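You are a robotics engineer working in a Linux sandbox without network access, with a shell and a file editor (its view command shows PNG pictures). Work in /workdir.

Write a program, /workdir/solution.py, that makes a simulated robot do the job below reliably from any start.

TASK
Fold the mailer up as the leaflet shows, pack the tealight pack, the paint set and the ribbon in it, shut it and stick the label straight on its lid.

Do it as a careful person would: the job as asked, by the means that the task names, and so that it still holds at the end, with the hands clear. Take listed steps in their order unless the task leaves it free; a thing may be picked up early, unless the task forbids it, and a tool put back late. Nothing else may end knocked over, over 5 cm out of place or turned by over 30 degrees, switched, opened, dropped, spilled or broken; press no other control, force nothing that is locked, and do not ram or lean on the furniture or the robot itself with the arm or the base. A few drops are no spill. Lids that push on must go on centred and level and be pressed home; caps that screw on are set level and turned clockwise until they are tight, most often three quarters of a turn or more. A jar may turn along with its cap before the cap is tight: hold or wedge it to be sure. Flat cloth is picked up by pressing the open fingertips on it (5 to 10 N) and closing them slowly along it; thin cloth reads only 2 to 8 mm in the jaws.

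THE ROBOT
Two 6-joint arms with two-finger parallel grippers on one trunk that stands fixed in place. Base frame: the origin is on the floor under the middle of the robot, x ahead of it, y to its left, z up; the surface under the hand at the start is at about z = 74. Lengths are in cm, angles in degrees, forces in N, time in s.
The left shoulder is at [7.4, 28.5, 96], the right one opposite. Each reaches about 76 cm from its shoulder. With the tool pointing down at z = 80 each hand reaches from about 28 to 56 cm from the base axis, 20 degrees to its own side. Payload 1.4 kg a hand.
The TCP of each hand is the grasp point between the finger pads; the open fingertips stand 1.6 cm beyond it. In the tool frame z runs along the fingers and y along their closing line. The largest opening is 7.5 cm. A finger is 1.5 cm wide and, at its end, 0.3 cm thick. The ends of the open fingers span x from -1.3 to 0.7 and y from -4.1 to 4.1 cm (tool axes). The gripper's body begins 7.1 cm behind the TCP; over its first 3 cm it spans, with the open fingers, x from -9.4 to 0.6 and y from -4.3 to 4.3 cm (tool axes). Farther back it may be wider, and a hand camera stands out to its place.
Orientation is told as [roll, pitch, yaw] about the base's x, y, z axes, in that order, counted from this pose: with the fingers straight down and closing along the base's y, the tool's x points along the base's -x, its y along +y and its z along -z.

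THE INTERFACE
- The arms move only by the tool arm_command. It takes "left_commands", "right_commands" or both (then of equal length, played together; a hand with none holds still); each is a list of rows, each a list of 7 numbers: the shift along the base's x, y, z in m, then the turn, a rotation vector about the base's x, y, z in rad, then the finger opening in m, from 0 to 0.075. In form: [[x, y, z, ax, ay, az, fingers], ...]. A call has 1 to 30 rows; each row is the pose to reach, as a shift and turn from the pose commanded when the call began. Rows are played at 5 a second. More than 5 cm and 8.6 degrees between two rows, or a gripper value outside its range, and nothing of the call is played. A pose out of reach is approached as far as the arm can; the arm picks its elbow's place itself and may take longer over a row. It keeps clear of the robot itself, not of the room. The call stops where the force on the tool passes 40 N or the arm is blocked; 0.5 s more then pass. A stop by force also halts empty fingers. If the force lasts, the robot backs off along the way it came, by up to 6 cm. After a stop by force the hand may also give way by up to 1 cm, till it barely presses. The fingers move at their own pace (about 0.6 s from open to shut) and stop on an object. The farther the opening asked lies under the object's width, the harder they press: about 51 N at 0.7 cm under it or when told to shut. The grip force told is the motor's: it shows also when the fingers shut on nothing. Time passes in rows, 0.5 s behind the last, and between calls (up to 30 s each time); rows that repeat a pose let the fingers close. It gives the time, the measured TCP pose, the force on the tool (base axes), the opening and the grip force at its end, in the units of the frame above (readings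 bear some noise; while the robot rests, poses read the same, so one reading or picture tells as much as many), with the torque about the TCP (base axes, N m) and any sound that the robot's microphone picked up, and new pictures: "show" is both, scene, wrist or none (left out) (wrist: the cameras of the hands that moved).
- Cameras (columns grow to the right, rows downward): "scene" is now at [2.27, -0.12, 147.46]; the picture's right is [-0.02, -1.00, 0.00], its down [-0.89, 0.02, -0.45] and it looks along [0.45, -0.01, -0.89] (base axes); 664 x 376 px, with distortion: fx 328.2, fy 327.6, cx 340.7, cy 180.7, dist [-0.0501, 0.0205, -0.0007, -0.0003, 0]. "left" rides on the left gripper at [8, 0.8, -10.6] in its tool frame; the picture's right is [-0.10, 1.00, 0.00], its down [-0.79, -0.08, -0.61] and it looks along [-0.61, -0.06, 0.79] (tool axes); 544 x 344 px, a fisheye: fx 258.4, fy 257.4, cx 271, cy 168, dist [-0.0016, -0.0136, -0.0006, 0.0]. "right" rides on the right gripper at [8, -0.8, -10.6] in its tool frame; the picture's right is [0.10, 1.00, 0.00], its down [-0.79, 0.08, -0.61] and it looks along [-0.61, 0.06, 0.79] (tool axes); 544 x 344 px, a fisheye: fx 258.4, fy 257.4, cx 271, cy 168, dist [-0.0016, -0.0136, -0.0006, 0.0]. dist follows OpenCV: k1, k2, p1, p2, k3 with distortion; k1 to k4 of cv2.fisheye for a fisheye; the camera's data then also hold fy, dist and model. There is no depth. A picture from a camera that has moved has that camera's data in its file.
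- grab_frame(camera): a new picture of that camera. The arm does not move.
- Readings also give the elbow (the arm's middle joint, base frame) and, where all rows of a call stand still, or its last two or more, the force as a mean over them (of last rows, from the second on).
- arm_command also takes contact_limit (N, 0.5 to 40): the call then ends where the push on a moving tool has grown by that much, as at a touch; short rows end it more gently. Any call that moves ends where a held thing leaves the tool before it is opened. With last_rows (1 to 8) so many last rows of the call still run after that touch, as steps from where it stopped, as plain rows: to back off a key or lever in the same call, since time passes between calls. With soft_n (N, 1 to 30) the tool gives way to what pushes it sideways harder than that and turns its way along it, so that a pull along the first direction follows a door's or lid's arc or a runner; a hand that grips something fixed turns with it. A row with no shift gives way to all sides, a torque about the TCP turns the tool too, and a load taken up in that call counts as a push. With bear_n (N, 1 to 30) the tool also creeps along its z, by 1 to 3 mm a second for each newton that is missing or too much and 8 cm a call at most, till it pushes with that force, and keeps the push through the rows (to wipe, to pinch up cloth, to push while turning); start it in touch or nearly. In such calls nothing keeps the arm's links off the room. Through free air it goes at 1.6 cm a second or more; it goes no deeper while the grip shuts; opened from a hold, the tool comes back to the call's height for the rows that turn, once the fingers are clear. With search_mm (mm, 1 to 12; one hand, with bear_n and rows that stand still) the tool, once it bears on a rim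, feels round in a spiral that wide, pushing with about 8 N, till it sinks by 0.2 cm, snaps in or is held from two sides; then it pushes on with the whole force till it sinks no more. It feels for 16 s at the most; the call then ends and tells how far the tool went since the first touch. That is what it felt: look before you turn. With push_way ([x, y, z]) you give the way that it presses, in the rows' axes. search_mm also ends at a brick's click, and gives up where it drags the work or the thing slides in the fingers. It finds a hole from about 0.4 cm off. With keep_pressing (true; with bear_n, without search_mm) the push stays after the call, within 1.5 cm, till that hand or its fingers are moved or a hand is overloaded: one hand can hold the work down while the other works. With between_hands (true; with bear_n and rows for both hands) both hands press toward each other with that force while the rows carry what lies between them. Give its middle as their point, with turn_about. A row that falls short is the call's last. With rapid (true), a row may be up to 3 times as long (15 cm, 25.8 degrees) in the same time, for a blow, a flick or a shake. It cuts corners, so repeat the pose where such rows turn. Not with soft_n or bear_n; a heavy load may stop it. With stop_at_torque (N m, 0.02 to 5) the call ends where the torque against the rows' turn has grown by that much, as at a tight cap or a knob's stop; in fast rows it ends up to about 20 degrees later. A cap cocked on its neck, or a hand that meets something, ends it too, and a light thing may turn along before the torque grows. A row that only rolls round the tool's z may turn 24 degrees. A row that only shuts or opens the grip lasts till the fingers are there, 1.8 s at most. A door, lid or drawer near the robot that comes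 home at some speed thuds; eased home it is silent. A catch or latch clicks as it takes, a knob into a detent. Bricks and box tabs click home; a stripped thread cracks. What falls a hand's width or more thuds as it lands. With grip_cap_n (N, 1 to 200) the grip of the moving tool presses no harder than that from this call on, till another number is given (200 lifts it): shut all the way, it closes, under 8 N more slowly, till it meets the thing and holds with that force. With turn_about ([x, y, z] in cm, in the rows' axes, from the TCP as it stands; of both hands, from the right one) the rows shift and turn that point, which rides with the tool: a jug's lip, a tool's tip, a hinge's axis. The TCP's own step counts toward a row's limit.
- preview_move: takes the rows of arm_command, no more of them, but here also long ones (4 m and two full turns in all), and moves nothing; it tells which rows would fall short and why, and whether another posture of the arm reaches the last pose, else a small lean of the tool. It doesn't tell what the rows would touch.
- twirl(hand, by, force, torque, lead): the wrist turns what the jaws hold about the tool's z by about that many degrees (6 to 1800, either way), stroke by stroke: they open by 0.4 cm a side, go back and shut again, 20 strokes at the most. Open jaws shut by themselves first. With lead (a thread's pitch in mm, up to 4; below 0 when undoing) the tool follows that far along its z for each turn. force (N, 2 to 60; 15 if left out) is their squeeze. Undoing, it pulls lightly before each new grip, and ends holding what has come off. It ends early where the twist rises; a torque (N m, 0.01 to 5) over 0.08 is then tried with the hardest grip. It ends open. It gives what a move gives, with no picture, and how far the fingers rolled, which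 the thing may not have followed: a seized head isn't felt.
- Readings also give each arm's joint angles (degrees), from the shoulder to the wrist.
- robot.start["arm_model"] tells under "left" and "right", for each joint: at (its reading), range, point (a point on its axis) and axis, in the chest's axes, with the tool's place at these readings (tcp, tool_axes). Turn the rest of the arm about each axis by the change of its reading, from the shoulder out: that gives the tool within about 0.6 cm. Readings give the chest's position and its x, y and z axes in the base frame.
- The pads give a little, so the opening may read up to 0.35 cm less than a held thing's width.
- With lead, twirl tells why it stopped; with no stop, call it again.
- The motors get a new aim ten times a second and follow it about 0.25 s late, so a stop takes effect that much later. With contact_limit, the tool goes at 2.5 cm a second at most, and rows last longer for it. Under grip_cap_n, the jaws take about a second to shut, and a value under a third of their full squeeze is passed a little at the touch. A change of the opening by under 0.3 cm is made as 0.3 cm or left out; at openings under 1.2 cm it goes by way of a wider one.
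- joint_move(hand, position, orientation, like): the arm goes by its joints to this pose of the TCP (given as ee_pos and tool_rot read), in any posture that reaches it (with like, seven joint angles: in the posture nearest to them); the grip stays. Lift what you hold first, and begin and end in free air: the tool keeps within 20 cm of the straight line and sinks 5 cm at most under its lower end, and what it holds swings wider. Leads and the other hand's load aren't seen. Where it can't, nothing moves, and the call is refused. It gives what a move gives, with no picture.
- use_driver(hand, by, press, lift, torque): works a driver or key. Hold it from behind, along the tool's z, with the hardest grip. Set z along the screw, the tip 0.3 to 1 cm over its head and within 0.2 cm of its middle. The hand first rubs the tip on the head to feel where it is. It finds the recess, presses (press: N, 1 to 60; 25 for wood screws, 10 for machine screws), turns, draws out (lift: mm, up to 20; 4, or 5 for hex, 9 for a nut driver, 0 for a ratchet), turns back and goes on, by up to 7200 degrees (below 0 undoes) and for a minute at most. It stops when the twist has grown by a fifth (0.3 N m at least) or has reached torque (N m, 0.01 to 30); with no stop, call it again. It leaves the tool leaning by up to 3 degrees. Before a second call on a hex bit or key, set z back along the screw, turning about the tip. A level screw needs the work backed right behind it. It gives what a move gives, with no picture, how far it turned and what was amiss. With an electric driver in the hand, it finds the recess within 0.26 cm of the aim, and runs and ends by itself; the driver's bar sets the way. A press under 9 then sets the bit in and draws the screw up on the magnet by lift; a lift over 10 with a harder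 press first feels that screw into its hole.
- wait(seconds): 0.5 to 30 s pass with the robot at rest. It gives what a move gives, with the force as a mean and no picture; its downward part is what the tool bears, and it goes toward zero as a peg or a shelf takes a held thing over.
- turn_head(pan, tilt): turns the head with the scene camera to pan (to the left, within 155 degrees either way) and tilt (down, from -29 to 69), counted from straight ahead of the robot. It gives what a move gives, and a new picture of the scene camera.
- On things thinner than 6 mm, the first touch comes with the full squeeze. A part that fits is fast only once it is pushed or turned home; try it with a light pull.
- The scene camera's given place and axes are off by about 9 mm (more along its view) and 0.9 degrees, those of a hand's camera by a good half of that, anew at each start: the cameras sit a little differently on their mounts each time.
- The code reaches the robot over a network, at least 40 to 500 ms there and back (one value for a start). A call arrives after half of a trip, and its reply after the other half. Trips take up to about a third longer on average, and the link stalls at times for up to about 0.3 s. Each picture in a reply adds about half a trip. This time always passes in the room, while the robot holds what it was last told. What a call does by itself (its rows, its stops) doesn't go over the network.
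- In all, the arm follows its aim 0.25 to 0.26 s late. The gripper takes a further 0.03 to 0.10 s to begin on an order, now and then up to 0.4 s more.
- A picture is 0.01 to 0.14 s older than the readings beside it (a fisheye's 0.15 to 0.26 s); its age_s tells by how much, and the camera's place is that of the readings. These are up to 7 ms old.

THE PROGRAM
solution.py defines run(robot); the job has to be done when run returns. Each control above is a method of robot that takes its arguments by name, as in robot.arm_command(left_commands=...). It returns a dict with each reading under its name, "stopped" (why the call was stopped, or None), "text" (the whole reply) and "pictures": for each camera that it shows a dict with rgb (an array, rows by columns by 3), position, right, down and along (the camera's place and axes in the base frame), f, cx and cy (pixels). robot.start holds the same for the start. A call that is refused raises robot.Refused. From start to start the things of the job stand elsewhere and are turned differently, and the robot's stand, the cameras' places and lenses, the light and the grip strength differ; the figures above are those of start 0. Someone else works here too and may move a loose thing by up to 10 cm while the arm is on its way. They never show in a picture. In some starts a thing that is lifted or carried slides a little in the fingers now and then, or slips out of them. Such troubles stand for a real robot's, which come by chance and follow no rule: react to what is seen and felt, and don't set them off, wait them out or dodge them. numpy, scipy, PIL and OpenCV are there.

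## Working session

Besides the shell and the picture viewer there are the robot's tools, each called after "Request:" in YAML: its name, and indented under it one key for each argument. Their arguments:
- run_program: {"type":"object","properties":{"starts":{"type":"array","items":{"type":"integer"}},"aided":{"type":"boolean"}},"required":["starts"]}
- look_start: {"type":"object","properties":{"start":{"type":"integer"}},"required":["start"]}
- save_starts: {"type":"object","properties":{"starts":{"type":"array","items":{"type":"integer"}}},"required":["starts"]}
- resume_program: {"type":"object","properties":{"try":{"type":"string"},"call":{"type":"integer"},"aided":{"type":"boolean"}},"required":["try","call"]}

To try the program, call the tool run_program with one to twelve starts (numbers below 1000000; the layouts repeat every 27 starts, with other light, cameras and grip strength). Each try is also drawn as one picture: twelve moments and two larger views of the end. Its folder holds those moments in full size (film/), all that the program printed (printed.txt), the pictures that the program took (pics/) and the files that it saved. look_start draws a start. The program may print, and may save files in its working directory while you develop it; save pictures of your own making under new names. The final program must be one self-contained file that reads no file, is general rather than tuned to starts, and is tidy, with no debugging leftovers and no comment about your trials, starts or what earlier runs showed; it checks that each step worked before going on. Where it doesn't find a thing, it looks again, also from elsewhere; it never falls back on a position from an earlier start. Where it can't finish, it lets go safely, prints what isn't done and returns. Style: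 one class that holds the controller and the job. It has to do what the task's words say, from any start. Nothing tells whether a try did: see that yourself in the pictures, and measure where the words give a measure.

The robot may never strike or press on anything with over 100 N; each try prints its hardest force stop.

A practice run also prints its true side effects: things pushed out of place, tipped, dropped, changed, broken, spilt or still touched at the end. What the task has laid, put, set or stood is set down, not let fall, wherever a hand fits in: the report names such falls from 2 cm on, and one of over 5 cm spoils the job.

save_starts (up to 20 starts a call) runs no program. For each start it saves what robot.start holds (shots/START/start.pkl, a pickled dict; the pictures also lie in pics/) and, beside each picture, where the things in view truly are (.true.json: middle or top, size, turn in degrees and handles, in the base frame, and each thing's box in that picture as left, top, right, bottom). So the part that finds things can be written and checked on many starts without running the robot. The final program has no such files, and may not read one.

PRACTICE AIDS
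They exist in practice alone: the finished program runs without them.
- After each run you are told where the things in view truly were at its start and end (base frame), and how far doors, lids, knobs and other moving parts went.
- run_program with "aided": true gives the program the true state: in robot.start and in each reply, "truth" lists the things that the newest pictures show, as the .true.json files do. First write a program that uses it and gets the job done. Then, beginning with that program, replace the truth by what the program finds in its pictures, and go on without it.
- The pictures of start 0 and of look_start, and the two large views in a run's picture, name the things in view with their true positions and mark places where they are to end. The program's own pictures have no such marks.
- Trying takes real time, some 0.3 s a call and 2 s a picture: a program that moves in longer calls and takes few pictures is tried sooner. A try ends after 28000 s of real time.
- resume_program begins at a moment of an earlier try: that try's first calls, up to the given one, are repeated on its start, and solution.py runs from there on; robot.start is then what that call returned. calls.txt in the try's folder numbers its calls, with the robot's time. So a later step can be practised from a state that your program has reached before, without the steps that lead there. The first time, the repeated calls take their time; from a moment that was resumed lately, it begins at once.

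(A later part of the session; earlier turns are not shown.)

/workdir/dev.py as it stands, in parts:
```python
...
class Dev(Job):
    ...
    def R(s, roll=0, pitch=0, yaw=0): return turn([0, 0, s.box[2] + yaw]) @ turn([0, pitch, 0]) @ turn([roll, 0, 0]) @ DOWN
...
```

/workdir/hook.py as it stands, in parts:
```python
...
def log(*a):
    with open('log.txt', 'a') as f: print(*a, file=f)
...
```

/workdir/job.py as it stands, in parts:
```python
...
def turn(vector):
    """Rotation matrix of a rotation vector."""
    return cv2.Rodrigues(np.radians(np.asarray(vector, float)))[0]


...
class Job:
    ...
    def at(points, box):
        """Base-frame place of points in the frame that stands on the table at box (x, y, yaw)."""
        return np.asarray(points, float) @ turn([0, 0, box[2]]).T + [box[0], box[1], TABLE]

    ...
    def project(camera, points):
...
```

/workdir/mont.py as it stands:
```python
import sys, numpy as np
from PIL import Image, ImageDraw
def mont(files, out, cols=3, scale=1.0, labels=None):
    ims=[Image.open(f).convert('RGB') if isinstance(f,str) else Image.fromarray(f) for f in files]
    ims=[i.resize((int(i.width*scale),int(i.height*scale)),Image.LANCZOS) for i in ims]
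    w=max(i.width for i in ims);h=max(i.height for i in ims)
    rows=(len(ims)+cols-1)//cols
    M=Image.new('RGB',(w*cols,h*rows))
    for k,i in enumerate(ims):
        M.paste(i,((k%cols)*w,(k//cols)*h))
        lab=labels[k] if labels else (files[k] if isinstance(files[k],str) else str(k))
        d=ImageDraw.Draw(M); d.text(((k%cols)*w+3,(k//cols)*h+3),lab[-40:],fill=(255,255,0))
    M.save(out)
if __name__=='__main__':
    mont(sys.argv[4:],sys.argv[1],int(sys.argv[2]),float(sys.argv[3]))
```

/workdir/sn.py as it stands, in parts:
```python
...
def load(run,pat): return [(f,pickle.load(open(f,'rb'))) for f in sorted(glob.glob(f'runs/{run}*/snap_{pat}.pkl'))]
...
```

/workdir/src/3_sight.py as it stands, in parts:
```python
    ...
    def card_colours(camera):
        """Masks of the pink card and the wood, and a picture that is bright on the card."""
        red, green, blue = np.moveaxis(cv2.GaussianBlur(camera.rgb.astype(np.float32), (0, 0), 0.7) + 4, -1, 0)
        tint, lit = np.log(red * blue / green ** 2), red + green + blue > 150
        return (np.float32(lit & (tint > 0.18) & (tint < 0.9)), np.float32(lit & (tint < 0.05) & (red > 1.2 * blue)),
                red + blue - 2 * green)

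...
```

```bash
cd /workdir; cat src/5_rest.py hook.py exp.py mk.sh sn.py; cat exp_label.py; grep -n "class Pack" -A95 dev.py
```

```text
    # ---------------------------------------------------------------- shutting the lid

    def lid_grip(self, angle, press=0, **more):
        """The right fingers have the upright lid's edge between them."""
        return waypoint(self.folded("lid", [16.5, -7.1, 0], {"back": 90, "lid": angle}), sideways("right", 60, angle),
                        push=-press * UP, **more)

    def fold_wing(self, hand):
        """Swings a wing round into the jaws and squeezes it flat on the lid, so that it stays at a right angle."""
        side, wing = SIDE[hand], hand + "_wing"

        def push(angle, grip, force=0, radius=3.9):
            rot = turn([0, 0, side * np.interp(angle, [45, 150], [15, 0])]) @ sideways(hand, 62 - 4 * side, 5)
            return self.poke(wing, 17.3, side * (8.62 + radius), {"back": 90, "lid": 5, wing: angle}, rot,
                             np.interp(angle, [0, 90, 150, 180], [0.9, 0.6, 0.4, 0.15]), force, grip, side)

        self.work(hand, [beside(push(-40, 2), [0, 6 * side, 0], free=True), push(-40, 2)])
        for angle, grip in ((25, 3), (50, 5), (75, 6.5), (100, 6.3), (125, 4.8)):
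            self.drive(hand, push(angle, grip, 3 + angle / 125))
        self.work(hand, push(180, 0, 0, 2.4), rest=3)
        self.work(hand, [push(125, 4.4), push(100, 6), push(60, 6.5), beside(push(60, 6.5), [0, 3 * side, 0])])
        self.angles[wing] = 92

    def tuck_grip(self, lid, tuck, back, radius, grip=None, out=50, push=(0, 0, 0)):
        """One left finger lies on the tuck flap; without a given opening, the other lies on the lid's outside."""
        angles, rot = {"back": 90, "lid": lid, "tuck": tuck}, sideways("left", out, back)
        if grip is None:
            normal = np.array([cos(lid), 0, sin(lid)])
            span = self.folded("lid", [15, 0, 0], angles) - self.folded("tuck", [22.95 + radius, 0, -0.3], angles)
            grip = (0.2 + span @ normal) / (rot[:, 1] @ normal)
        return {**self.poke("tuck", 22.95 + radius, 0, angles, rot, 0.3, 0, grip, 1), "push": np.array(push, float)}

    def fold_tuck(self):
        """Bends the tuck flap over while the right hand holds the lid."""
        behind = self.tuck_grip(6, -35, 0, 4.2, 4)
        self.work("left", [beside(behind, [0, 13, 0]), behind])
        for tuck, back, radius, grip, push in ((20, 25, 3.4, 4, (-4.5, 0, 0)), (45, 35, 3.8, 4, (-4.5, 0, -3)),
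                                               (70, 20, 3.9, 5, (-2.5, 0, -5)), (88, 5, 3.7, 5.6, (-1, 0, -4.5))):
            self.drive("left", self.with_lid(self.tuck_grip(6, tuck, back, radius, grip, push=push)),
                       right=dict(push=[-push[0] / 2, 0, -6]))
        self.work("left", [self.with_lid(self.tuck_grip(6, tuck, back, 3.7, push=-press * UP))
                           for tuck, back, press in ((110, -5, 5), (125, -8, 4))], rest=3)
        loose = self.tuck_grip(6, 55, 0, 3.8, 5.5)
        self.work("left", [self.tuck_grip(6, 115, -5, 3.8), self.tuck_grip(6, 90, 0, 3.8, 5.5), loose,
                           beside(loose, [0, 12, 0])])
        self.angles["tuck"] = 68

    def with_lid(self, goal):
        """The waypoint moved as far as the lid has pushed the right hand aside."""
        return {**goal, "tip": goal["tip"] + (self.local(self.where("right"))
                                              - self.local(self.aim("right")["tip"])) * [1, 1, 0]}

    def fold_lid_flaps(self):
        self.locate("back")
        self.approach("right", beside(self.lid_grip(0, grip=7), [0, -11, 0], free=True), "back")
        self.work("right", [self.lid_grip(0, grip=7), self.lid_grip(3, grip=5), self.lid_grip(5)], rest=3)
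        self.work("right", self.lid_grip(5, 6))
        self.fold_wing("left")
        self.fold_tuck()
        self.hold_front(station=2)
        self.work("right", self.lid_grip(5, grip=5), rest=2)
        self.work("right", beside(self.lid_grip(5, grip=5), [0, -9, 0]))
        self.fold_wing("right")
        self.release_front(station=2)
        self.stand_by(*HANDS)

    def shut_lid(self):
        """Keeps the tuck flap bent under while the lid swings down behind the front wall, then presses it home."""
        def swing(lid, tuck):
            back, out = lid - np.interp(lid, [6, 45], [16, 30]), np.interp(lid, [6, 45], [50, 35])
            push = -np.interp(lid, [20, 74], [1.8, 0.3]), 0, -2.4
            return self.tuck_grip(lid, tuck, back, 3.3, out=out, push=push)

        def press(lid, back, grip, force):
            return self.poke("lid", 19.93, 0, {"back": 90, "lid": lid}, sideways("left", 35, back), 0.2, force, grip, -1)

        over = self.tuck_grip(6, 50, 0, 3.8, 6.5)
        self.approach("left", beside(over, [0, 13, 0], free=True), "back")
        self.work("left", [over, self.tuck_grip(6, 85, -5, 3.4, push=-UP), self.tuck_grip(6, 112, -8, 3.4, push=-UP)],
                  rest=2)
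        for lid, tuck in ((25, 114), (45, 120), (55, 125), (64, 125), (73, 125)):
            self.drive("left", swing(lid, tuck), 0.4)
        self.work("left", [{**press(*keys), "rows": 4} for keys in (
            (76, 35, 5, 3), (80, 15, 7.5, 4), (87, 5, 7.5, 6), (90, 5, 7.5, 8))], rest=4)
        self.work("left", [press(90, 5, 7.5, 0), backed(press(90, 5, 7.5, 0), 12)])
        self.stand_by("left")
        self.angles.update(lid=90, tuck=90)
        self.locate("lid")

    # ---------------------------------------------------------------- the job

    def steps(self):
        return [("find the mailer", self.survey), ("slide", self.slide_blank), ("front", self.fold_front),
                ("rfe", lambda: self.fold_front_ear("right")), ("back", self.fold_back),
                ("rbe", lambda: self.fold_back_ear("right")), ("rside", lambda: self.roll_side("right")),
                ("change", self.change_hands), ("lfe", lambda: self.fold_front_ear("left")),
                ("lbe", lambda: self.fold_back_ear("left")), ("lside", lambda: self.roll_side("left")),
                ("letgo", self.let_go_of_tray), ("flaps", self.fold_lid_flaps), ("shut", self.shut_lid)]


# ======================================================== development hook
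import pickle, sys, time, traceback
np.set_printoptions(suppress=True, linewidth=170, precision=2)
SHORT = {'front wall':'F','back wall':'B','lid':'L','tuck flap':'T','left front ear':'lfe','right front ear':'rfe','left back ear':'lbe','right back ear':'rbe','left outer wall':'lo','right outer wall':'ro','left wall top':'lt','right wall top':'rt','left inner wall':'li','right inner wall':'ri','left lid wing':'lw','right lid wing':'rw'}
PIV = {'F': (-5.62, 0), 'B': (5.62, 0), 'lo': (0, 9.82), 'ro': (0, -9.82)}
def log(*a):
    with open('log.txt', 'a') as f: print(*a, file=f)
def truebox(truth):
    T = {t['name']: t for t in truth}; m = T.get('mailer')
    if not m: return None
    A = {SHORT[n[7:]]: t for n, t in T.items() if n[7:] in SHORT}
    y = [atan(A[k]['axis'][1], A[k]['axis'][0]) + o for k, o in (('F', -90), ('B', 90), ('L', 90), ('lo', 0), ('ro', 180)) if k in A]
    return np.array([*m['centre'][:2], np.mean([(a + 180) % 360 - 180 for a in y]) if y else (m['yaw'] + 270) % 360 - 180])
class Counted:
    def __init__(s, robot, n=0): s._r = robot; s.n = n; s.start = robot.start; s.Refused = robot.Refused; s.truth = robot.start.get('truth') or []
    def __getattr__(s, name):
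        f = getattr(s._r, name)
        def call(**k):
            o = f(**k); s.n += 1
            if o.get('truth'): s.truth = o['truth']
            return o
        return call
class Dev(Job):
    gauge = np.zeros(3); last = {}; known = {}
    def caller(s):
        f = sys._getframe(2)
        while f.f_code.co_name in ('move', 'work', 'play', 'drive', 'settle', 'tell', 'approach', 'look', 'locate', 'stand_by', 'park', '<genexpr>', '<lambda>'): f = f.f_back
        return f'{f.f_code.co_name}:{f.f_lineno}'
    def tell(s, hands=(), tag=''):
        T = {t['name']: t for t in s.robot.truth}; A = {SHORT[n[7:]]: round(t['now']) for n, t in T.items() if n[7:] in SHORT}
        ch = {k: v for k, v in A.items() if abs(v - s.last.get(k, 0)) > 1.5}; s.last = {**s.last, **ch}; s.known = {**s.known, **A}
        b = truebox(s.robot.truth); box = ''
        if b is not None and s.box is not None:
            d = b - s.gauge - s.box; box = 'd[%.1f,%.1f,%.0f]' % tuple(d) + (' tilt%d' % T['mailer']['tilt'] if T['mailer']['tilt'] > 1 else '')
        H = ' '.join(f"{h[0].upper()}{(s.local(s.where(h)) if s.box is not None else s.where(h)).round(1).tolist()}F{np.array(s.reply[h + '_wrist_force']).round().astype(int).tolist()}g{s.width(h):.1f}".replace(' ', '') for h in hands)
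        log(f"[{s.robot.n}] {s.caller()} {tag}", ' '.join(f'{k}={v}' for k, v in ch.items()), '|', box, H, *re.findall('heard:.*', s.reply['text']) if hands else '', s.reply['stopped'] or '')
    def play(s, rows, **k):
        try: super().play(rows, **k)
        finally: s.tell(list(rows))
    def look(s, name='scene'):
        c = super().look(name)
        pickle.dump(dict(camera=c, box=s.box, angles=s.angles, truth=s.robot.truth, gauge=s.gauge, known=s.known), open(f'snap_{s.robot.n:03d}_{s.caller().split(":")[0]}_{name}.pkl', 'wb'))
        return c
    def fit_mailer(s, camera, loose, reach):
        f = super().fit_mailer(camera, loose, reach); b = truebox(s.robot.truth)
        if f: log('    fit', reach, 'moved', f.x[:3], 'err', f.box - (b - s.gauge) if b is not None else '', {k: round(f.angles[k]) for k in loose}, f.matched, f.wrong)
        else: log('    fit none')
        return f
    def calibrate(s, *a):
        ok = super().calibrate(*a); b = truebox(s.robot.truth)
        if ok and b is not None: s.gauge = b - s.box
        log('calibrated', ok, s.box, 'gauge', s.gauge); return ok
    def save(s, name):
        pickle.dump(dict(n=s.robot.n, job={k: v for k, v in s.__dict__.items() if k not in ('robot', 'reply')}), open('ck_' + name + '.pkl', 'wb'))
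        log(f"== {name} call {s.robot.n} t={s.reply['time_s']:.0f} cpu={time.process_time():.0f}", s.box, ' '.join(f'{k}={v}' for k, v in s.known.items() if abs(v) > 2))
def run(robot):
    j = Dev(Counted(robot))
    try:
        if RESUME:
            st = pickle.load(open(RESUME[0], 'rb')); j.__dict__.update(st['job']); j.robot.n = st['n']
        steps = j.steps(); names = [n for n, _ in steps]
        for name, step in steps[names.index(RESUME[1]) if RESUME else 0:]:
            j.save(name.replace(' ', '_'))
            if name == UNTIL: break
            step()
        else: j.save('end')
        extra(j)
    except Exception:
        log('FAILED', traceback.format_exc()[-900:])
        try: j.look()
        except Exception: pass
RESUME = None; UNTIL = None
def extra(j): pass
UNTIL = 'slide'
def extra(j):
    j.look(); T = {t['name']: t for t in j.robot.truth}
    for name in THINGS:
        if name not in T: continue
        c = np.array(T[name]['centre']); d = c[:2] - [6, -30]; y = atan(d[1], d[0])
        for back in range(20, 60, 5):
            g = waypoint(c + [0, 0, 8] - 3 * np.r_[d, 0] / np.linalg.norm(d), turn([0, 0, y]) @ turn([0, -back, 0]) @ DOWN, 7.5, free=True)
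            if j.margin('right', g) > 1: j.move(right=g, rest=2); j.look('right'); break
    j.park('right')
    if 'label' in T:
        c = np.array(T['label']['centre'])
        z = np.array([cos(-35), sin(-35), 0]); R = lambda dip: turn([0, dip, 0]) @ facing(z, np.array([sin(-35), -cos(-35), 0]))
        d = c[:2] - [6, 30]; y = atan(d[1], d[0])
        for g in (waypoint(c + [-3, 0, 6], turn([0, 0, y]) @ turn([0, -35, 0]) @ DOWN, 7.5, free=True), waypoint(c + [-8.3, 5, 5], R(30), 2.4, free=True), waypoint(c + [-5.3, 3.1, .3], R(18), 2.4)):
            if j.margin('left', g) > 0: j.move(left=g, rest=2); j.look('left')
        j.move(left=waypoint(c + [-9, 5, 7], R(30), 2.4)); j.park('left')
#!/bin/sh
cat src/*.py > job.py; cat job.py hook.py exp.py > solution.py; python3 -m py_compile solution.py
"""sn.py 'run glob' 'snap glob' scale cols: montage of snaps"""
import sys,glob,pickle,numpy as np
from mont import mont
def load(run,pat): return [(f,pickle.load(open(f,'rb'))) for f in sorted(glob.glob(f'runs/{run}*/snap_{pat}.pkl'))]
if __name__=='__main__':
    S=load(sys.argv[1],sys.argv[2]); sc=float(sys.argv[3])
    mont([np.ascontiguousarray(d['camera'].rgb[::-1,::-1]) if d['camera'].fisheye else d['camera'].rgb for f,d in S],'view/'+(sys.argv[5] if len(sys.argv)>5 else 'a')+'.png',int(sys.argv[4]),sc,[f[5:-4].replace('/snap','') for f,d in S])
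def exp(robot):
    j = Pack(robot, '/workdir/st/labelnear.pkl'); j.show = ['left']
    def lab(tag, *cams):
        j.snap(tag, *cams); t = [t for t in j.robot.truth if t['name'] == 'label']; print('    ', [[j.local(a['centre']), a['yaw'], a['tilt'], a['foot_top_z']] for a in t])
    def R(yaw, dip, az=-35):
        z = np.array([cos(az), sin(az), 0]); x = np.array([sin(az), -cos(az), 0]); return turn([0, 0, yaw]) @ turn([0, dip, 0]) @ np.array([x, np.cross(z, x), z]).T
    c = np.array([54.5, 31, 81.5]); G = np.array([-2.3, 3.1, 0]); tip = c + G - [0, 0, .1]
    j.move(left=[dict(tip=tip - [3, 0, 0], rot=R(0, 10), grip=2.4), dict(tip=tip, step=1)], rest=2); j.settle('left')
    j.move(left=dict(grip=0), rest=4, grip_cap_n=200); lab('shut', 'left'); held = j.where('left')[0] - c; print(held)
    P = lambda a, f: dict(tip=c + [-1.1 - 1.3 * cos(a), G[1], 1.3 * sin(a)], rot=R(0, a), step=.7, push=[-f * cos(a), 0, f * sin(a)])
    j.move(left=[P(25, 1), P(45, 2), P(65, 3)], rest=2); j.tell('p')
    for f in (5, 7, 9):
        j.move(left=P(65, f), rest=3); j.tell('p%d' % f)
        if j.where('left')[0][2] > 83.6: break
    j.move(left=dict(tip=tip + [1, 0, 8], push=[0, 0, 0], step=.7), rest=2); lab('up', 'left')
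    n = 3.3 - held[0]; TOP = 6.6
    Q = lambda a, dz=0, **k: dict(tip=j.at([3.3 - n * cos(a), held[1], TOP + n * sin(a) + dz]), rot=R(j.box[2], 30), **k)
    dab = lambda u, v, dz=0, f=0, **k: dict(tip=j.at([u, v, TOP + dz]), rot=j.lean('right', 0, 22, 10), push=[0, 0, -f], grip=0, **k)
    j.move(left=Q(30, 4, free=1), right=dab(2.2, -12, 8, free=1), rest=3); j.move(left=Q(30, 1.5, step=1), rest=2); j.settle('left'); lab('over', 'scene', 'right'); j.save('labelover')
    j.move(left=[Q(a, step=.5) for a in (30, 20, 11)], rest=2); lab('laid', 'scene', 'right'); j.show = HANDS
    j.move(right=dab(2.2, -3, 1.5)); j.settle('right')
    path = []
    for u, v in ((2.2, -3.2), (2.2, -1.1), (2.2, 1.1), (2.2, 3.2), (0, -3.2), (0, -1.1), (1.2, .8)): path += [dab(u, v, .9), dab(u, v, 0, 6), dab(u, v, 0, 6), dab(u, v, .9)]
    j.move(right=path[:-1] + [dab(1.2, .8, 0, 10)], rest=2); lab('held', 'scene', 'right')
    w = Q(11); j.move(left={**w, 'tip': w['tip'] - .6 * w['rot'][:, 1] * np.sign(-w['rot'][2, 1]), 'grip': 1.6}, rest=3); lab('open', 'left')
    for d in (1.5, 3, 6): j.move(left=dict(tip=w['tip'] + j.V([-d, .4 * d, .6 + .1 * d]), step=.7), rest=2); lab('back', 'left')
    j.move(left=dict(tip=[30, 36, 96], rot=rpy(0, 0, 0), free=1), right=dab(1.2, .8, 1)); lab('free', 'scene')
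    path = []
    for u in (2.2, 0, -2.2):
        for v in (-3.4, -1.1, 1.1, 3.4): path += [dab(u, v, .9), dab(u, v, 0, 6), dab(u, v, 0, 6), dab(u, v, .9)]
    j.move(right=path + [dab(-4, -16, 12)]); lab('done', 'scene', 'right'); j.save('done')
167:class Pack(Fold):
168-    def thing(s, name): return next(t for t in s.robot.truth if t['name'] == name)
169-    def pack(s, name, c, yaw, width, v, tilt):
170-        c = np.array([c[0], c[1], 75.4]); d = c[:2] - [6, -30]; opts = []
171-        for y in ([yaw, yaw + 180] if yaw is not None else [atan(d[1], d[0])]):
172-            for back in range(26, 52, 4):
173-                for side in (0, -8, 8):
174-                    R = turn([0, 0, y]) @ turn([side, 0, 0]) @ turn([0, -back, 0]) @ DOWN; tip = c - .4 * turn([0, 0, y])[:, 0]
175-                    if min(s.margin('right', tip, R), s.margin('right', tip + 4 * UP, R)) > 1: opts.append((back / 2 + abs(side) + abs((y + 180) % 360 - 180) / 100, back, tip, R))
176-        _, back, tip, R = min(opts, key=lambda o: o[0]); g = min(width + 2.4, 7.5)
177-        R2 = s.lean('right', 0, tilt, min(back, 34)); put = s.at([0, v, CARD + .4 + width / 2 * sin(abs(tilt))])
178-        gate = dict(tip=s.at([-5, -24, 11]), rot=s.lean('right', 0, 0, 26)); high = dict(tip=tip + 9 * UP - 3 * np.r_[d, 0] / np.linalg.norm(d), rot=R)
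179-        s.move(step=3.5, right=[gate, dict(high, grip=g, free=1), dict(tip=tip + 3.5 * UP)], rest=2); s.settle('right'); s.snap('over', 'right')
180-        s.move(right=dict(tip=tip, step=1.5)); s.move(right=dict(grip=0), rest=5, grip_cap_n=12); s.tell('shut')
181-        s.move(step=3, right=[dict(tip=tip + 4 * UP), high, dict(gate, free=1), dict(tip=s.at([-2, v * .6, 9.5]), rot=R2), dict(tip=s.at([0, v * .7, 8]))], rest=2); s.settle('right'); s.snap('in', 'right')
182-        s.move(right=[dict(tip=put + 2 * UP - s.V([0, .08 * v, 0]), step=1.5), dict(tip=put, step=1, push=[0, 0, -1])], rest=2); s.tell('down'); s.move(right=dict(grip=width + .6, push=[0, 0, 0]), rest=3, grip_cap_n=200); s.tell('open')
183-        s.move(right=[dict(tip=put - 3 * R2[:, 2]), dict(tip=s.at([-3, v * .6, 11]))], rest=2); s.snap('out', 'right'); t = s.thing(name); print(name, s.local(t['centre']), t['yaw'] - s.box[2], t['tilt'])
184-        s.move(step=3.5, right=gate)
185-    def drive(s, hand, goal, tolerance=.5, **k):
186-        s.move(**{hand: goal}, **k); way = np.array(goal['push'][:3]) / np.linalg.norm(goal['push'][:3]); arm = s.arms[hand]
187-        for n in range(5):
188-            miss = (goal['tip'] - s.where(hand)[0]) @ way; print('   miss %.1f' % miss, end='')
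189-            if miss < tolerance: return True
190-            s.move(**{hand: dict(push=arm.push[:3] + way * min(1.3 * miss, 2.5))})
191-    def sideways(s, hand, out, back):
192-        return turn(s.V([0, -back, 0])) @ s.lean(hand, 90, out, 0)
193-    def top_hold(s, hand, L, g=0, push=(0, 0, 0)):
194-        return dict(tip=s.at(s.folded('L', [21.6, SIDE[hand] * 4, 0], {'B': 90, 'L': L})), rot=s.sideways(hand, 38, L), grip=g, push=s.V(push))
195-    def wing(s, hand, L, w, g, f=1, r=3.9, at=17.3):
196-        sd = SIDE[hand]; p = hand[0] + 'w'; R = turn([0, 0, sd * np.interp(w, [45, 150], [15, 0])]) @ s.sideways(hand, 66 if hand == 'right' else 58, L)
197-        k = s.poke(p, at, sd * (8.62 + r), {'B': 90, 'L': L, p: w}, R, gap=np.interp(w, [0, 90, 150, 180], [.9, .6, .4, .15]), force=f * np.interp(w, [0, 15, 125], [0, 3, 4]), grip=g)
198-        k['tip'] = k['tip'] + sd * R[:, 1] * g / 2
199-        return k
200-    def tuck(s, hand, L, T, back, g=None, f=1, r=4.2, gap=.3, out=35):
201-        A = {'B': 90, 'L': L, 'T': T}; c = np.array([cos(back), 0, sin(back)]); n = np.array([cos(L), 0, sin(L)])
202-        k = s.poke("T", 22.95 + r, 0, A, s.sideways(hand, out, back), gap=gap, force=f * np.interp(T, [0, 15, 45, 60], [0, 7, 7, 5.5]))
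203-        if g is None: g = (.2 + (s.folded('L', [15, 0, 0], A) - s.local(k['tip'])) @ n) / (c @ n)
204-        return {**k, 'tip': k['tip'] + s.V(c) * g / 2, 'grip': g}
205-    def lid_press(s, hand, L, back, g, f, d=7):
206-        k = s.poke('L', 11.93 + d, 0, {'B': 90, 'L': L}, s.sideways(hand, 35, back), gap=.2, force=f, grip=g)
207-        return {**k, 'tip': k['tip'] - s.V([cos(back), 0, sin(back)]) * g / 2}
208-WING = ((-20, 2), (25, 3), (50, 5), (75, 6.5), (100, 6.3), (125, 4.8))
209-def side_hold(s, hand, L, g=0, P=6): return dict(tip=s.at(s.folded('L', [16.5, 7.1 * SIDE[hand], 0], {'B': 90, 'L': L})), rot=s.sideways(hand, 60, L), grip=g, push=[0, 0, -P])
210-def unwing(s, hand, L, w): return s.poke(hand[0] + 'w', 17.8, SIDE[hand] * 12.4, {'B': 90, 'L': L, hand[0] + 'w': w}, s.sideways(hand, np.interp(w, [20, 90], [35, 20]), 30), gap=-.8, grip=0)
211-Pack.side_hold = side_hold; Pack.unwing = unwing
```

```bash
cd /workdir; cat lay.py | head -30; cat > cs.py <<'E'
import pickle,glob,json,numpy as np,cv2
from types import SimpleNamespace
from job import *
import lay
def cam(shot):
    axes = Rotation.from_matrix(np.array([shot["right"], shot["down"], shot["along"]]).T).as_matrix()
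    return SimpleNamespace(rgb=shot["rgb"], position=np.array(shot["position"]), axes=axes, dist=shot["dist"], fisheye=shot["model"] == "fisheye", focal=np.array([shot["f"], shot["fy"]]), centre=np.array([shot["cx"], shot["cy"]]))
if __name__=='__main__':
  for f in sorted(glob.glob('runs/071*/snap_039_extra_scene.pkl')):
    d=pickle.load(open(f,'rb')); c=d['camera']; T={t['name']:t for t in d['truth']}
    im=cv2.GaussianBlur(c.rgb.astype(np.float32),(0,0),1)
    def col(p):
        x,y=Job.project(c,p).round().astype(int); r,g,b=im[y,x]+4; return '%3d %3d %3d w%.2f t%.2f'%(r,g,b,np.log(r/b),np.log(r*b/g/g))
    b=d['box']; B=T['project board']; R=turn([0,0,B['yaw']])
    print(f[5:18],'card',col(Job.at([0,0,0],b)),'|',col(Job.at([0,20,0],b)),'wood',col(Job.at([12,20,0],b)),'|',col(Job.at([12,-19,0],b)),'board',col(np.array(B['centre'])+R@[0,4.7,.4]),'|',col(np.array(B['centre'])+R@[4.5,0,.4]))
  print(T.keys()); print(T['project board'],T['label'],T['label feeder'])
E
python3 cs.py
```

```text
import json,glob,numpy as np,cv2
from core import *
def truth(n):
    T={}
    for f in sorted(glob.glob(f'/workdir/shots/{n}/pics/*.true.json')):
        d=json.load(open(f))
        for t in (d if isinstance(d,list) else d.get('things',d)): T[t['name']]=t
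    return T
def rect(t):
    c=np.array(t.get('centre',t.get('top'))[:2]); a,b=np.array(t['size'][:2])/2; R=turn([0,0,t['yaw']])[:2,:2]
    return np.array([(a,b),(-a,b),(-a,-b),(a,-b)])@R.T+c
if __name__=='__main__':
    s=2.0; tiles=[]
    for n in range(27):
        T=truth(n); im=np.full((int(85*s),int(125*s),3),255,np.uint8)
        P=lambda p:np.round(np.stack([(60-np.asarray(p)[...,1])*s,(90-np.asarray(p)[...,0])*s],-1)).astype(np.int32)
        m=T['mailer']; o=OUTLINE@turn([0,0,m['yaw']+90])[:2,:2].T+m['centre'][:2]
        cv2.fillPoly(im,[P(o)],(200,170,255))
        L=T.get('label')
        if L:
            e=L['centre'][0]-21; cv2.line(im,P([e,60]),P([e,-65]),(0,0,0))
            cv2.fillPoly(im,[P(rect(dict(centre=[L['centre'][0]+5,L['centre'][1]],size=[12,11.8],yaw=L['yaw'])))],(80,80,80))
        if 'paint set' in T and 'ribbon' in T:
            p=np.array(T['paint set']['centre'][:2]); d=np.array(T['ribbon']['centre'][:2])-p
            cv2.fillPoly(im,[P(rect(dict(centre=p,size=[28,13],yaw=np.degrees(np.arctan2(d[1],d[0])))))],(170,210,220))
        for k,c in (('tealight pack',(0,140,255)),('paint set',(0,100,0)),('ribbon',(0,0,200))):
            if k in T: cv2.fillPoly(im,[P(rect(T[k]))],c)
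        cv2.line(im,P([15,35]),P([15,-35]),(150,150,150),2); cv2.circle(im,P([40,0]),2,(255,0,0),-1)
        for y in (30,-30): cv2.circle(im,P([6,y]),int(51*s),(220,220,220))
        cv2.putText(im,f"{n} ({m['centre'][0]:.0f},{m['centre'][1]:.0f},{m['yaw']+90:.0f})",(2,12),0,.4,(0,0,0)); cv2.rectangle(im,(0,0),(im.shape[1]-1,im.shape[0]-1),(0,0,0)); tiles.append(im)
071_start27/s card 185 137 142 w0.26 t0.34 | 126  90  91 w0.32 t0.34 wood 149 122  86 w0.55 t-0.16 | 172 141  99 w0.55 t-0.16 board 163 155 134 w0.20 t-0.10 |  63  90  78 w-0.20 t-0.49
071_start29/s card 219 162 172 w0.24 t0.36 | 218 163 170 w0.25 t0.33 wood 209 171 123 w0.52 t-0.12 | 185 150 106 w0.55 t-0.14 board 172 155 135 w0.24 t-0.02 |  66  92  79 w-0.17 t-0.48
071_start35/s card 197 145 156 w0.24 t0.37 | 161 118 125 w0.25 t0.37 wood 166 135  98 w0.53 t-0.12 | 154 124  86 w0.59 t-0.15 board 162 151 133 w0.20 t-0.06 |  69  95  85 w-0.20 t-0.44Traceback (most recent call last):
  File "/workdir/cs.py", line 14, in <module>
    b=d['box']; B=T['project board']; R=turn([0,0,B['yaw']])
                  ~^^^^^^^^^^^^^^^^^
KeyError: 'project board'
```

```bash
cd /workdir; cat > cs2.py <<'E'
from cs import *
from mont import mont
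def stats(c):
    r,g,b=np.moveaxis(cv2.GaussianBlur(c.rgb.astype(np.float32),(0,0),.7)+4,-1,0)
    w,t=np.log(r/b),np.log(r*b/g/g); lit=r+g+b>150
    p=lit&(t>.2)&(t<.7)&(w<.5); wd=lit&(t<.08)&(w>.35)&(t>-.3)
    return 'card w%.2f t%.2f  wood w%.2f(%.2f %.2f) t%.2f(%.2f %.2f)'%(np.median(w[p]),np.median(t[p]),*np.percentile(w[wd],[50,5,95]),*np.percentile(t[wd],[50,5,95]))
for n in range(27):
    s=pickle.load(open(f'shots/{n}/start.pkl','rb')); print(n,' || '.join(stats(cam(s['pictures'][k]))[:21 if k!='scene' else 99] for k in ('scene','left','right')))
ims=[]
for f in sorted(glob.glob('runs/071*/snap_039_extra_scene.pkl')):
    d=pickle.load(open(f,'rb')); c=d['camera']; p,w,_=Job.card_colours(c); print(f,stats(c))
    ims.append(np.uint8(c.rgb*.4+np.stack([p,w,0*p],-1)*150))
mont(ims,'view/a.png',3,.8,['']*6)
E
python3 cs2.py 2>/dev/null; grep -h "fit" runs/071_start41/log.txt | head
```

```text
0 card w0.31 t0.34  wood w0.62(0.37 0.74) t-0.14(-0.19 -0.03) || card w0.25 t0.33  woo || card w0.33 t0.33  woo
1 card w0.30 t0.35  wood w0.62(0.36 0.71) t-0.13(-0.17 -0.01) || card w0.26 t0.36  woo || card w0.18 t0.33  woo
2 card w0.27 t0.34  wood w0.59(0.37 0.67) t-0.14(-0.17 -0.02) || card w0.27 t0.34  woo || card w0.32 t0.33  woo
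3 card w0.26 t0.33  wood w0.56(0.37 0.66) t-0.15(-0.19 -0.05) || card w0.25 t0.35  woo || card w0.23 t0.34  woo
4 card w0.28 t0.34  wood w0.56(0.38 0.69) t-0.12(-0.16 -0.03) || card w0.26 t0.35  woo || card w0.25 t0.34  woo
5 card w0.30 t0.34  wood w0.61(0.37 0.70) t-0.15(-0.18 -0.01) || card w0.32 t0.36  woo || card w0.27 t0.35  woo
6 card w0.25 t0.35  wood w0.54(0.38 0.65) t-0.12(-0.16 -0.05) || card w0.25 t0.38  woo || card w0.26 t0.35  woo
7 card w0.28 t0.35  wood w0.60(0.43 0.68) t-0.14(-0.17 -0.07) || card w0.25 t0.36  woo || card w0.27 t0.34  woo
8 card w0.19 t0.33  wood w0.50(0.37 0.58) t-0.15(-0.18 -0.10) || card w0.28 t0.33  woo || card w0.27 t0.34  woo
9 card w0.28 t0.35  wood w0.60(0.39 0.69) t-0.13(-0.17 -0.02) || card w0.18 t0.32  woo || card w0.25 t0.34  woo
10 card w0.26 t0.34  wood w0.57(0.42 0.66) t-0.14(-0.17 -0.08) || card w0.28 t0.35  woo || card w0.34 t0.35  woo
11 card w0.32 t0.38  wood w0.55(0.35 0.73) t-0.07(-0.12 0.03) || card w0.23 t0.33  woo || card w0.15 t0.31  woo
12 card w0.24 t0.33  wood w0.55(0.39 0.64) t-0.16(-0.19 -0.08) || card w0.08 t0.49  woo || card w0.26 t0.33  woo
13 card w0.26 t0.31  wood w0.58(0.37 0.66) t-0.18(-0.21 -0.06) || card w0.28 t0.35  woo || card w0.30 t0.30  woo
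14 card w0.26 t0.33  wood w0.60(0.42 0.68) t-0.15(-0.18 -0.08) || card w0.29 t0.34  woo || card w0.24 t0.33  woo
15 card w0.30 t0.34  wood w0.59(0.38 0.71) t-0.12(-0.16 0.01) || card w0.24 t0.34  woo || card w0.32 t0.34  woo
16 card w0.27 t0.35  wood w0.58(0.40 0.68) t-0.12(-0.16 -0.05) || card w0.32 t0.36  woo || card w0.29 t0.34  woo
17 card w0.23 t0.36  wood w0.56(0.38 0.63) t-0.13(-0.16 -0.03) || card w0.25 t0.37  woo || card w0.23 t0.36  woo
18 card w0.27 t0.34  wood w0.61(0.37 0.69) t-0.14(-0.17 -0.02) || card w0.22 t0.36  woo || card w0.27 t0.34  woo
19 card w0.27 t0.35  wood w0.55(0.40 0.65) t-0.13(-0.17 -0.07) || card w0.29 t0.34  woo || card w0.30 t0.37  woo
20 card w0.24 t0.32  wood w0.56(0.38 0.64) t-0.17(-0.20 -0.07) || card w0.28 t0.34  woo || card w0.25 t0.32  woo
21 card w0.20 t0.31  wood w0.54(0.39 0.60) t-0.17(-0.20 -0.12) || card w0.27 t0.34  woo || card w0.28 t0.38  woo
22 card w0.20 t0.37  wood w0.51(0.38 0.58) t-0.12(-0.15 -0.07) || card w0.19 t0.35  woo || card w0.23 t0.34  woo
23 card w0.25 t0.41  wood w0.58(0.38 0.66) t-0.07(-0.10 0.04) || card w0.20 t0.38  woo || card w0.12 t0.33  woo
24 card w0.25 t0.35  wood w0.58(0.40 0.67) t-0.12(-0.17 -0.04) || card w0.28 t0.35  woo || card w0.19 t0.32  woo
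25 card w0.27 t0.32  wood w0.59(0.37 0.69) t-0.16(-0.19 -0.05) || card w0.26 t0.36  woo || card w0.28 t0.33  woo
26 card w0.26 t0.35  wood w0.57(0.37 0.66) t-0.13(-0.16 -0.01) || card w0.33 t0.36  woo || card w0.25 t0.33  woo
runs/071_start27/snap_039_extra_scene.pkl card w0.26 t0.33  wood w0.56(0.43 0.66) t-0.16(-0.19 -0.10)
runs/071_start29/snap_039_extra_scene.pkl card w0.25 t0.34  wood w0.55(0.39 0.65) t-0.14(-0.17 -0.04)
runs/071_start35/snap_039_extra_scene.pkl card w0.24 t0.37  wood w0.54(0.42 0.64) t-0.12(-0.15 -0.07)
runs/071_start40/snap_039_extra_scene.pkl card w0.29 t0.32  wood w0.60(0.37 0.71) t-0.13(-0.20 0.00)
runs/071_start41/snap_039_extra_scene.pkl card w0.24 t0.35  wood w0.53(0.40 0.62) t-0.13(-0.16 -0.08)
runs/071_start49/snap_039_extra_scene.pkl card w0.26 t0.35  wood w0.56(0.41 0.65) t-0.13(-0.16 -0.07)
    fit 2 moved [-0.16  0.12 -1.03] err [ 0.24 -0.68 -0.29] {} 100 4
    fit 2 moved [-0.16  0.17 -1.09] err [ 0.24 -0.63 -0.35] {} 96 2
```

View /workdir/view/a.png

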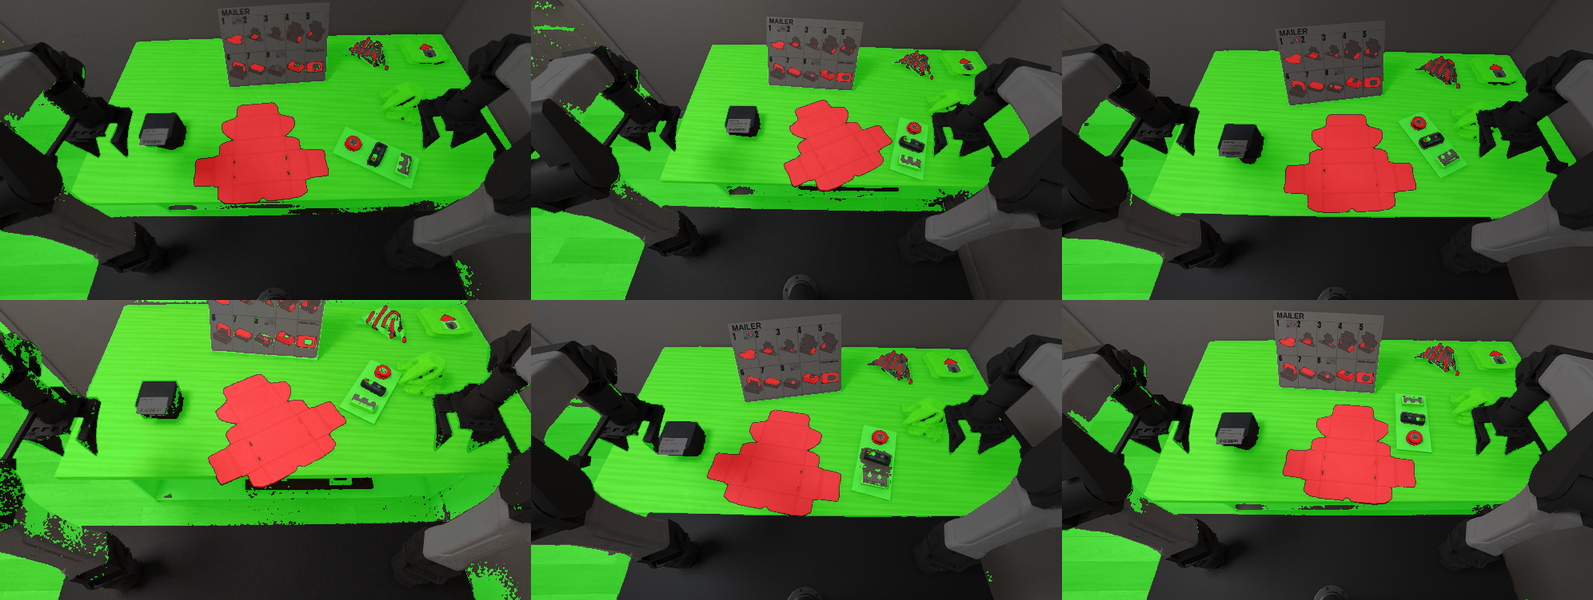

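```bash
cd /workdir; cat > cs3.py <<'E'
from cs import *
from mont import mont
ims=[];names=[]
for run in sorted(glob.glob('runs/071*')):
    for pat,r,name in (('039_extra_scene',55,'paint set'),('041_extra_right',80,'tealight pack')):
        d=pickle.load(open(f'{run}/snap_{pat}.pkl','rb')); c=d['camera']; T={t['name']:t for t in pickle.load(open(f'{run}/snap_039_extra_scene.pkl','rb'))['truth']}
        x,y=Job.project(c,T[name]['centre']).round().astype(int)
        im=cv2.getRectSubPix(c.rgb,(2*r,2*r),(float(x),float(y)))
        ims.append(cv2.resize(im[::-1,::-1] if c.fisheye else im,(260,260),interpolation=cv2.INTER_CUBIC)); names.append(run[9:])
ims=ims[::2]+ims[1::2]
mont(ims,'view/a.png',6,1,['']*12)
E
python3 cs3.py; python3 sn.py 071 '*extra_left' .55 5 b
```

```text
(no output)
```

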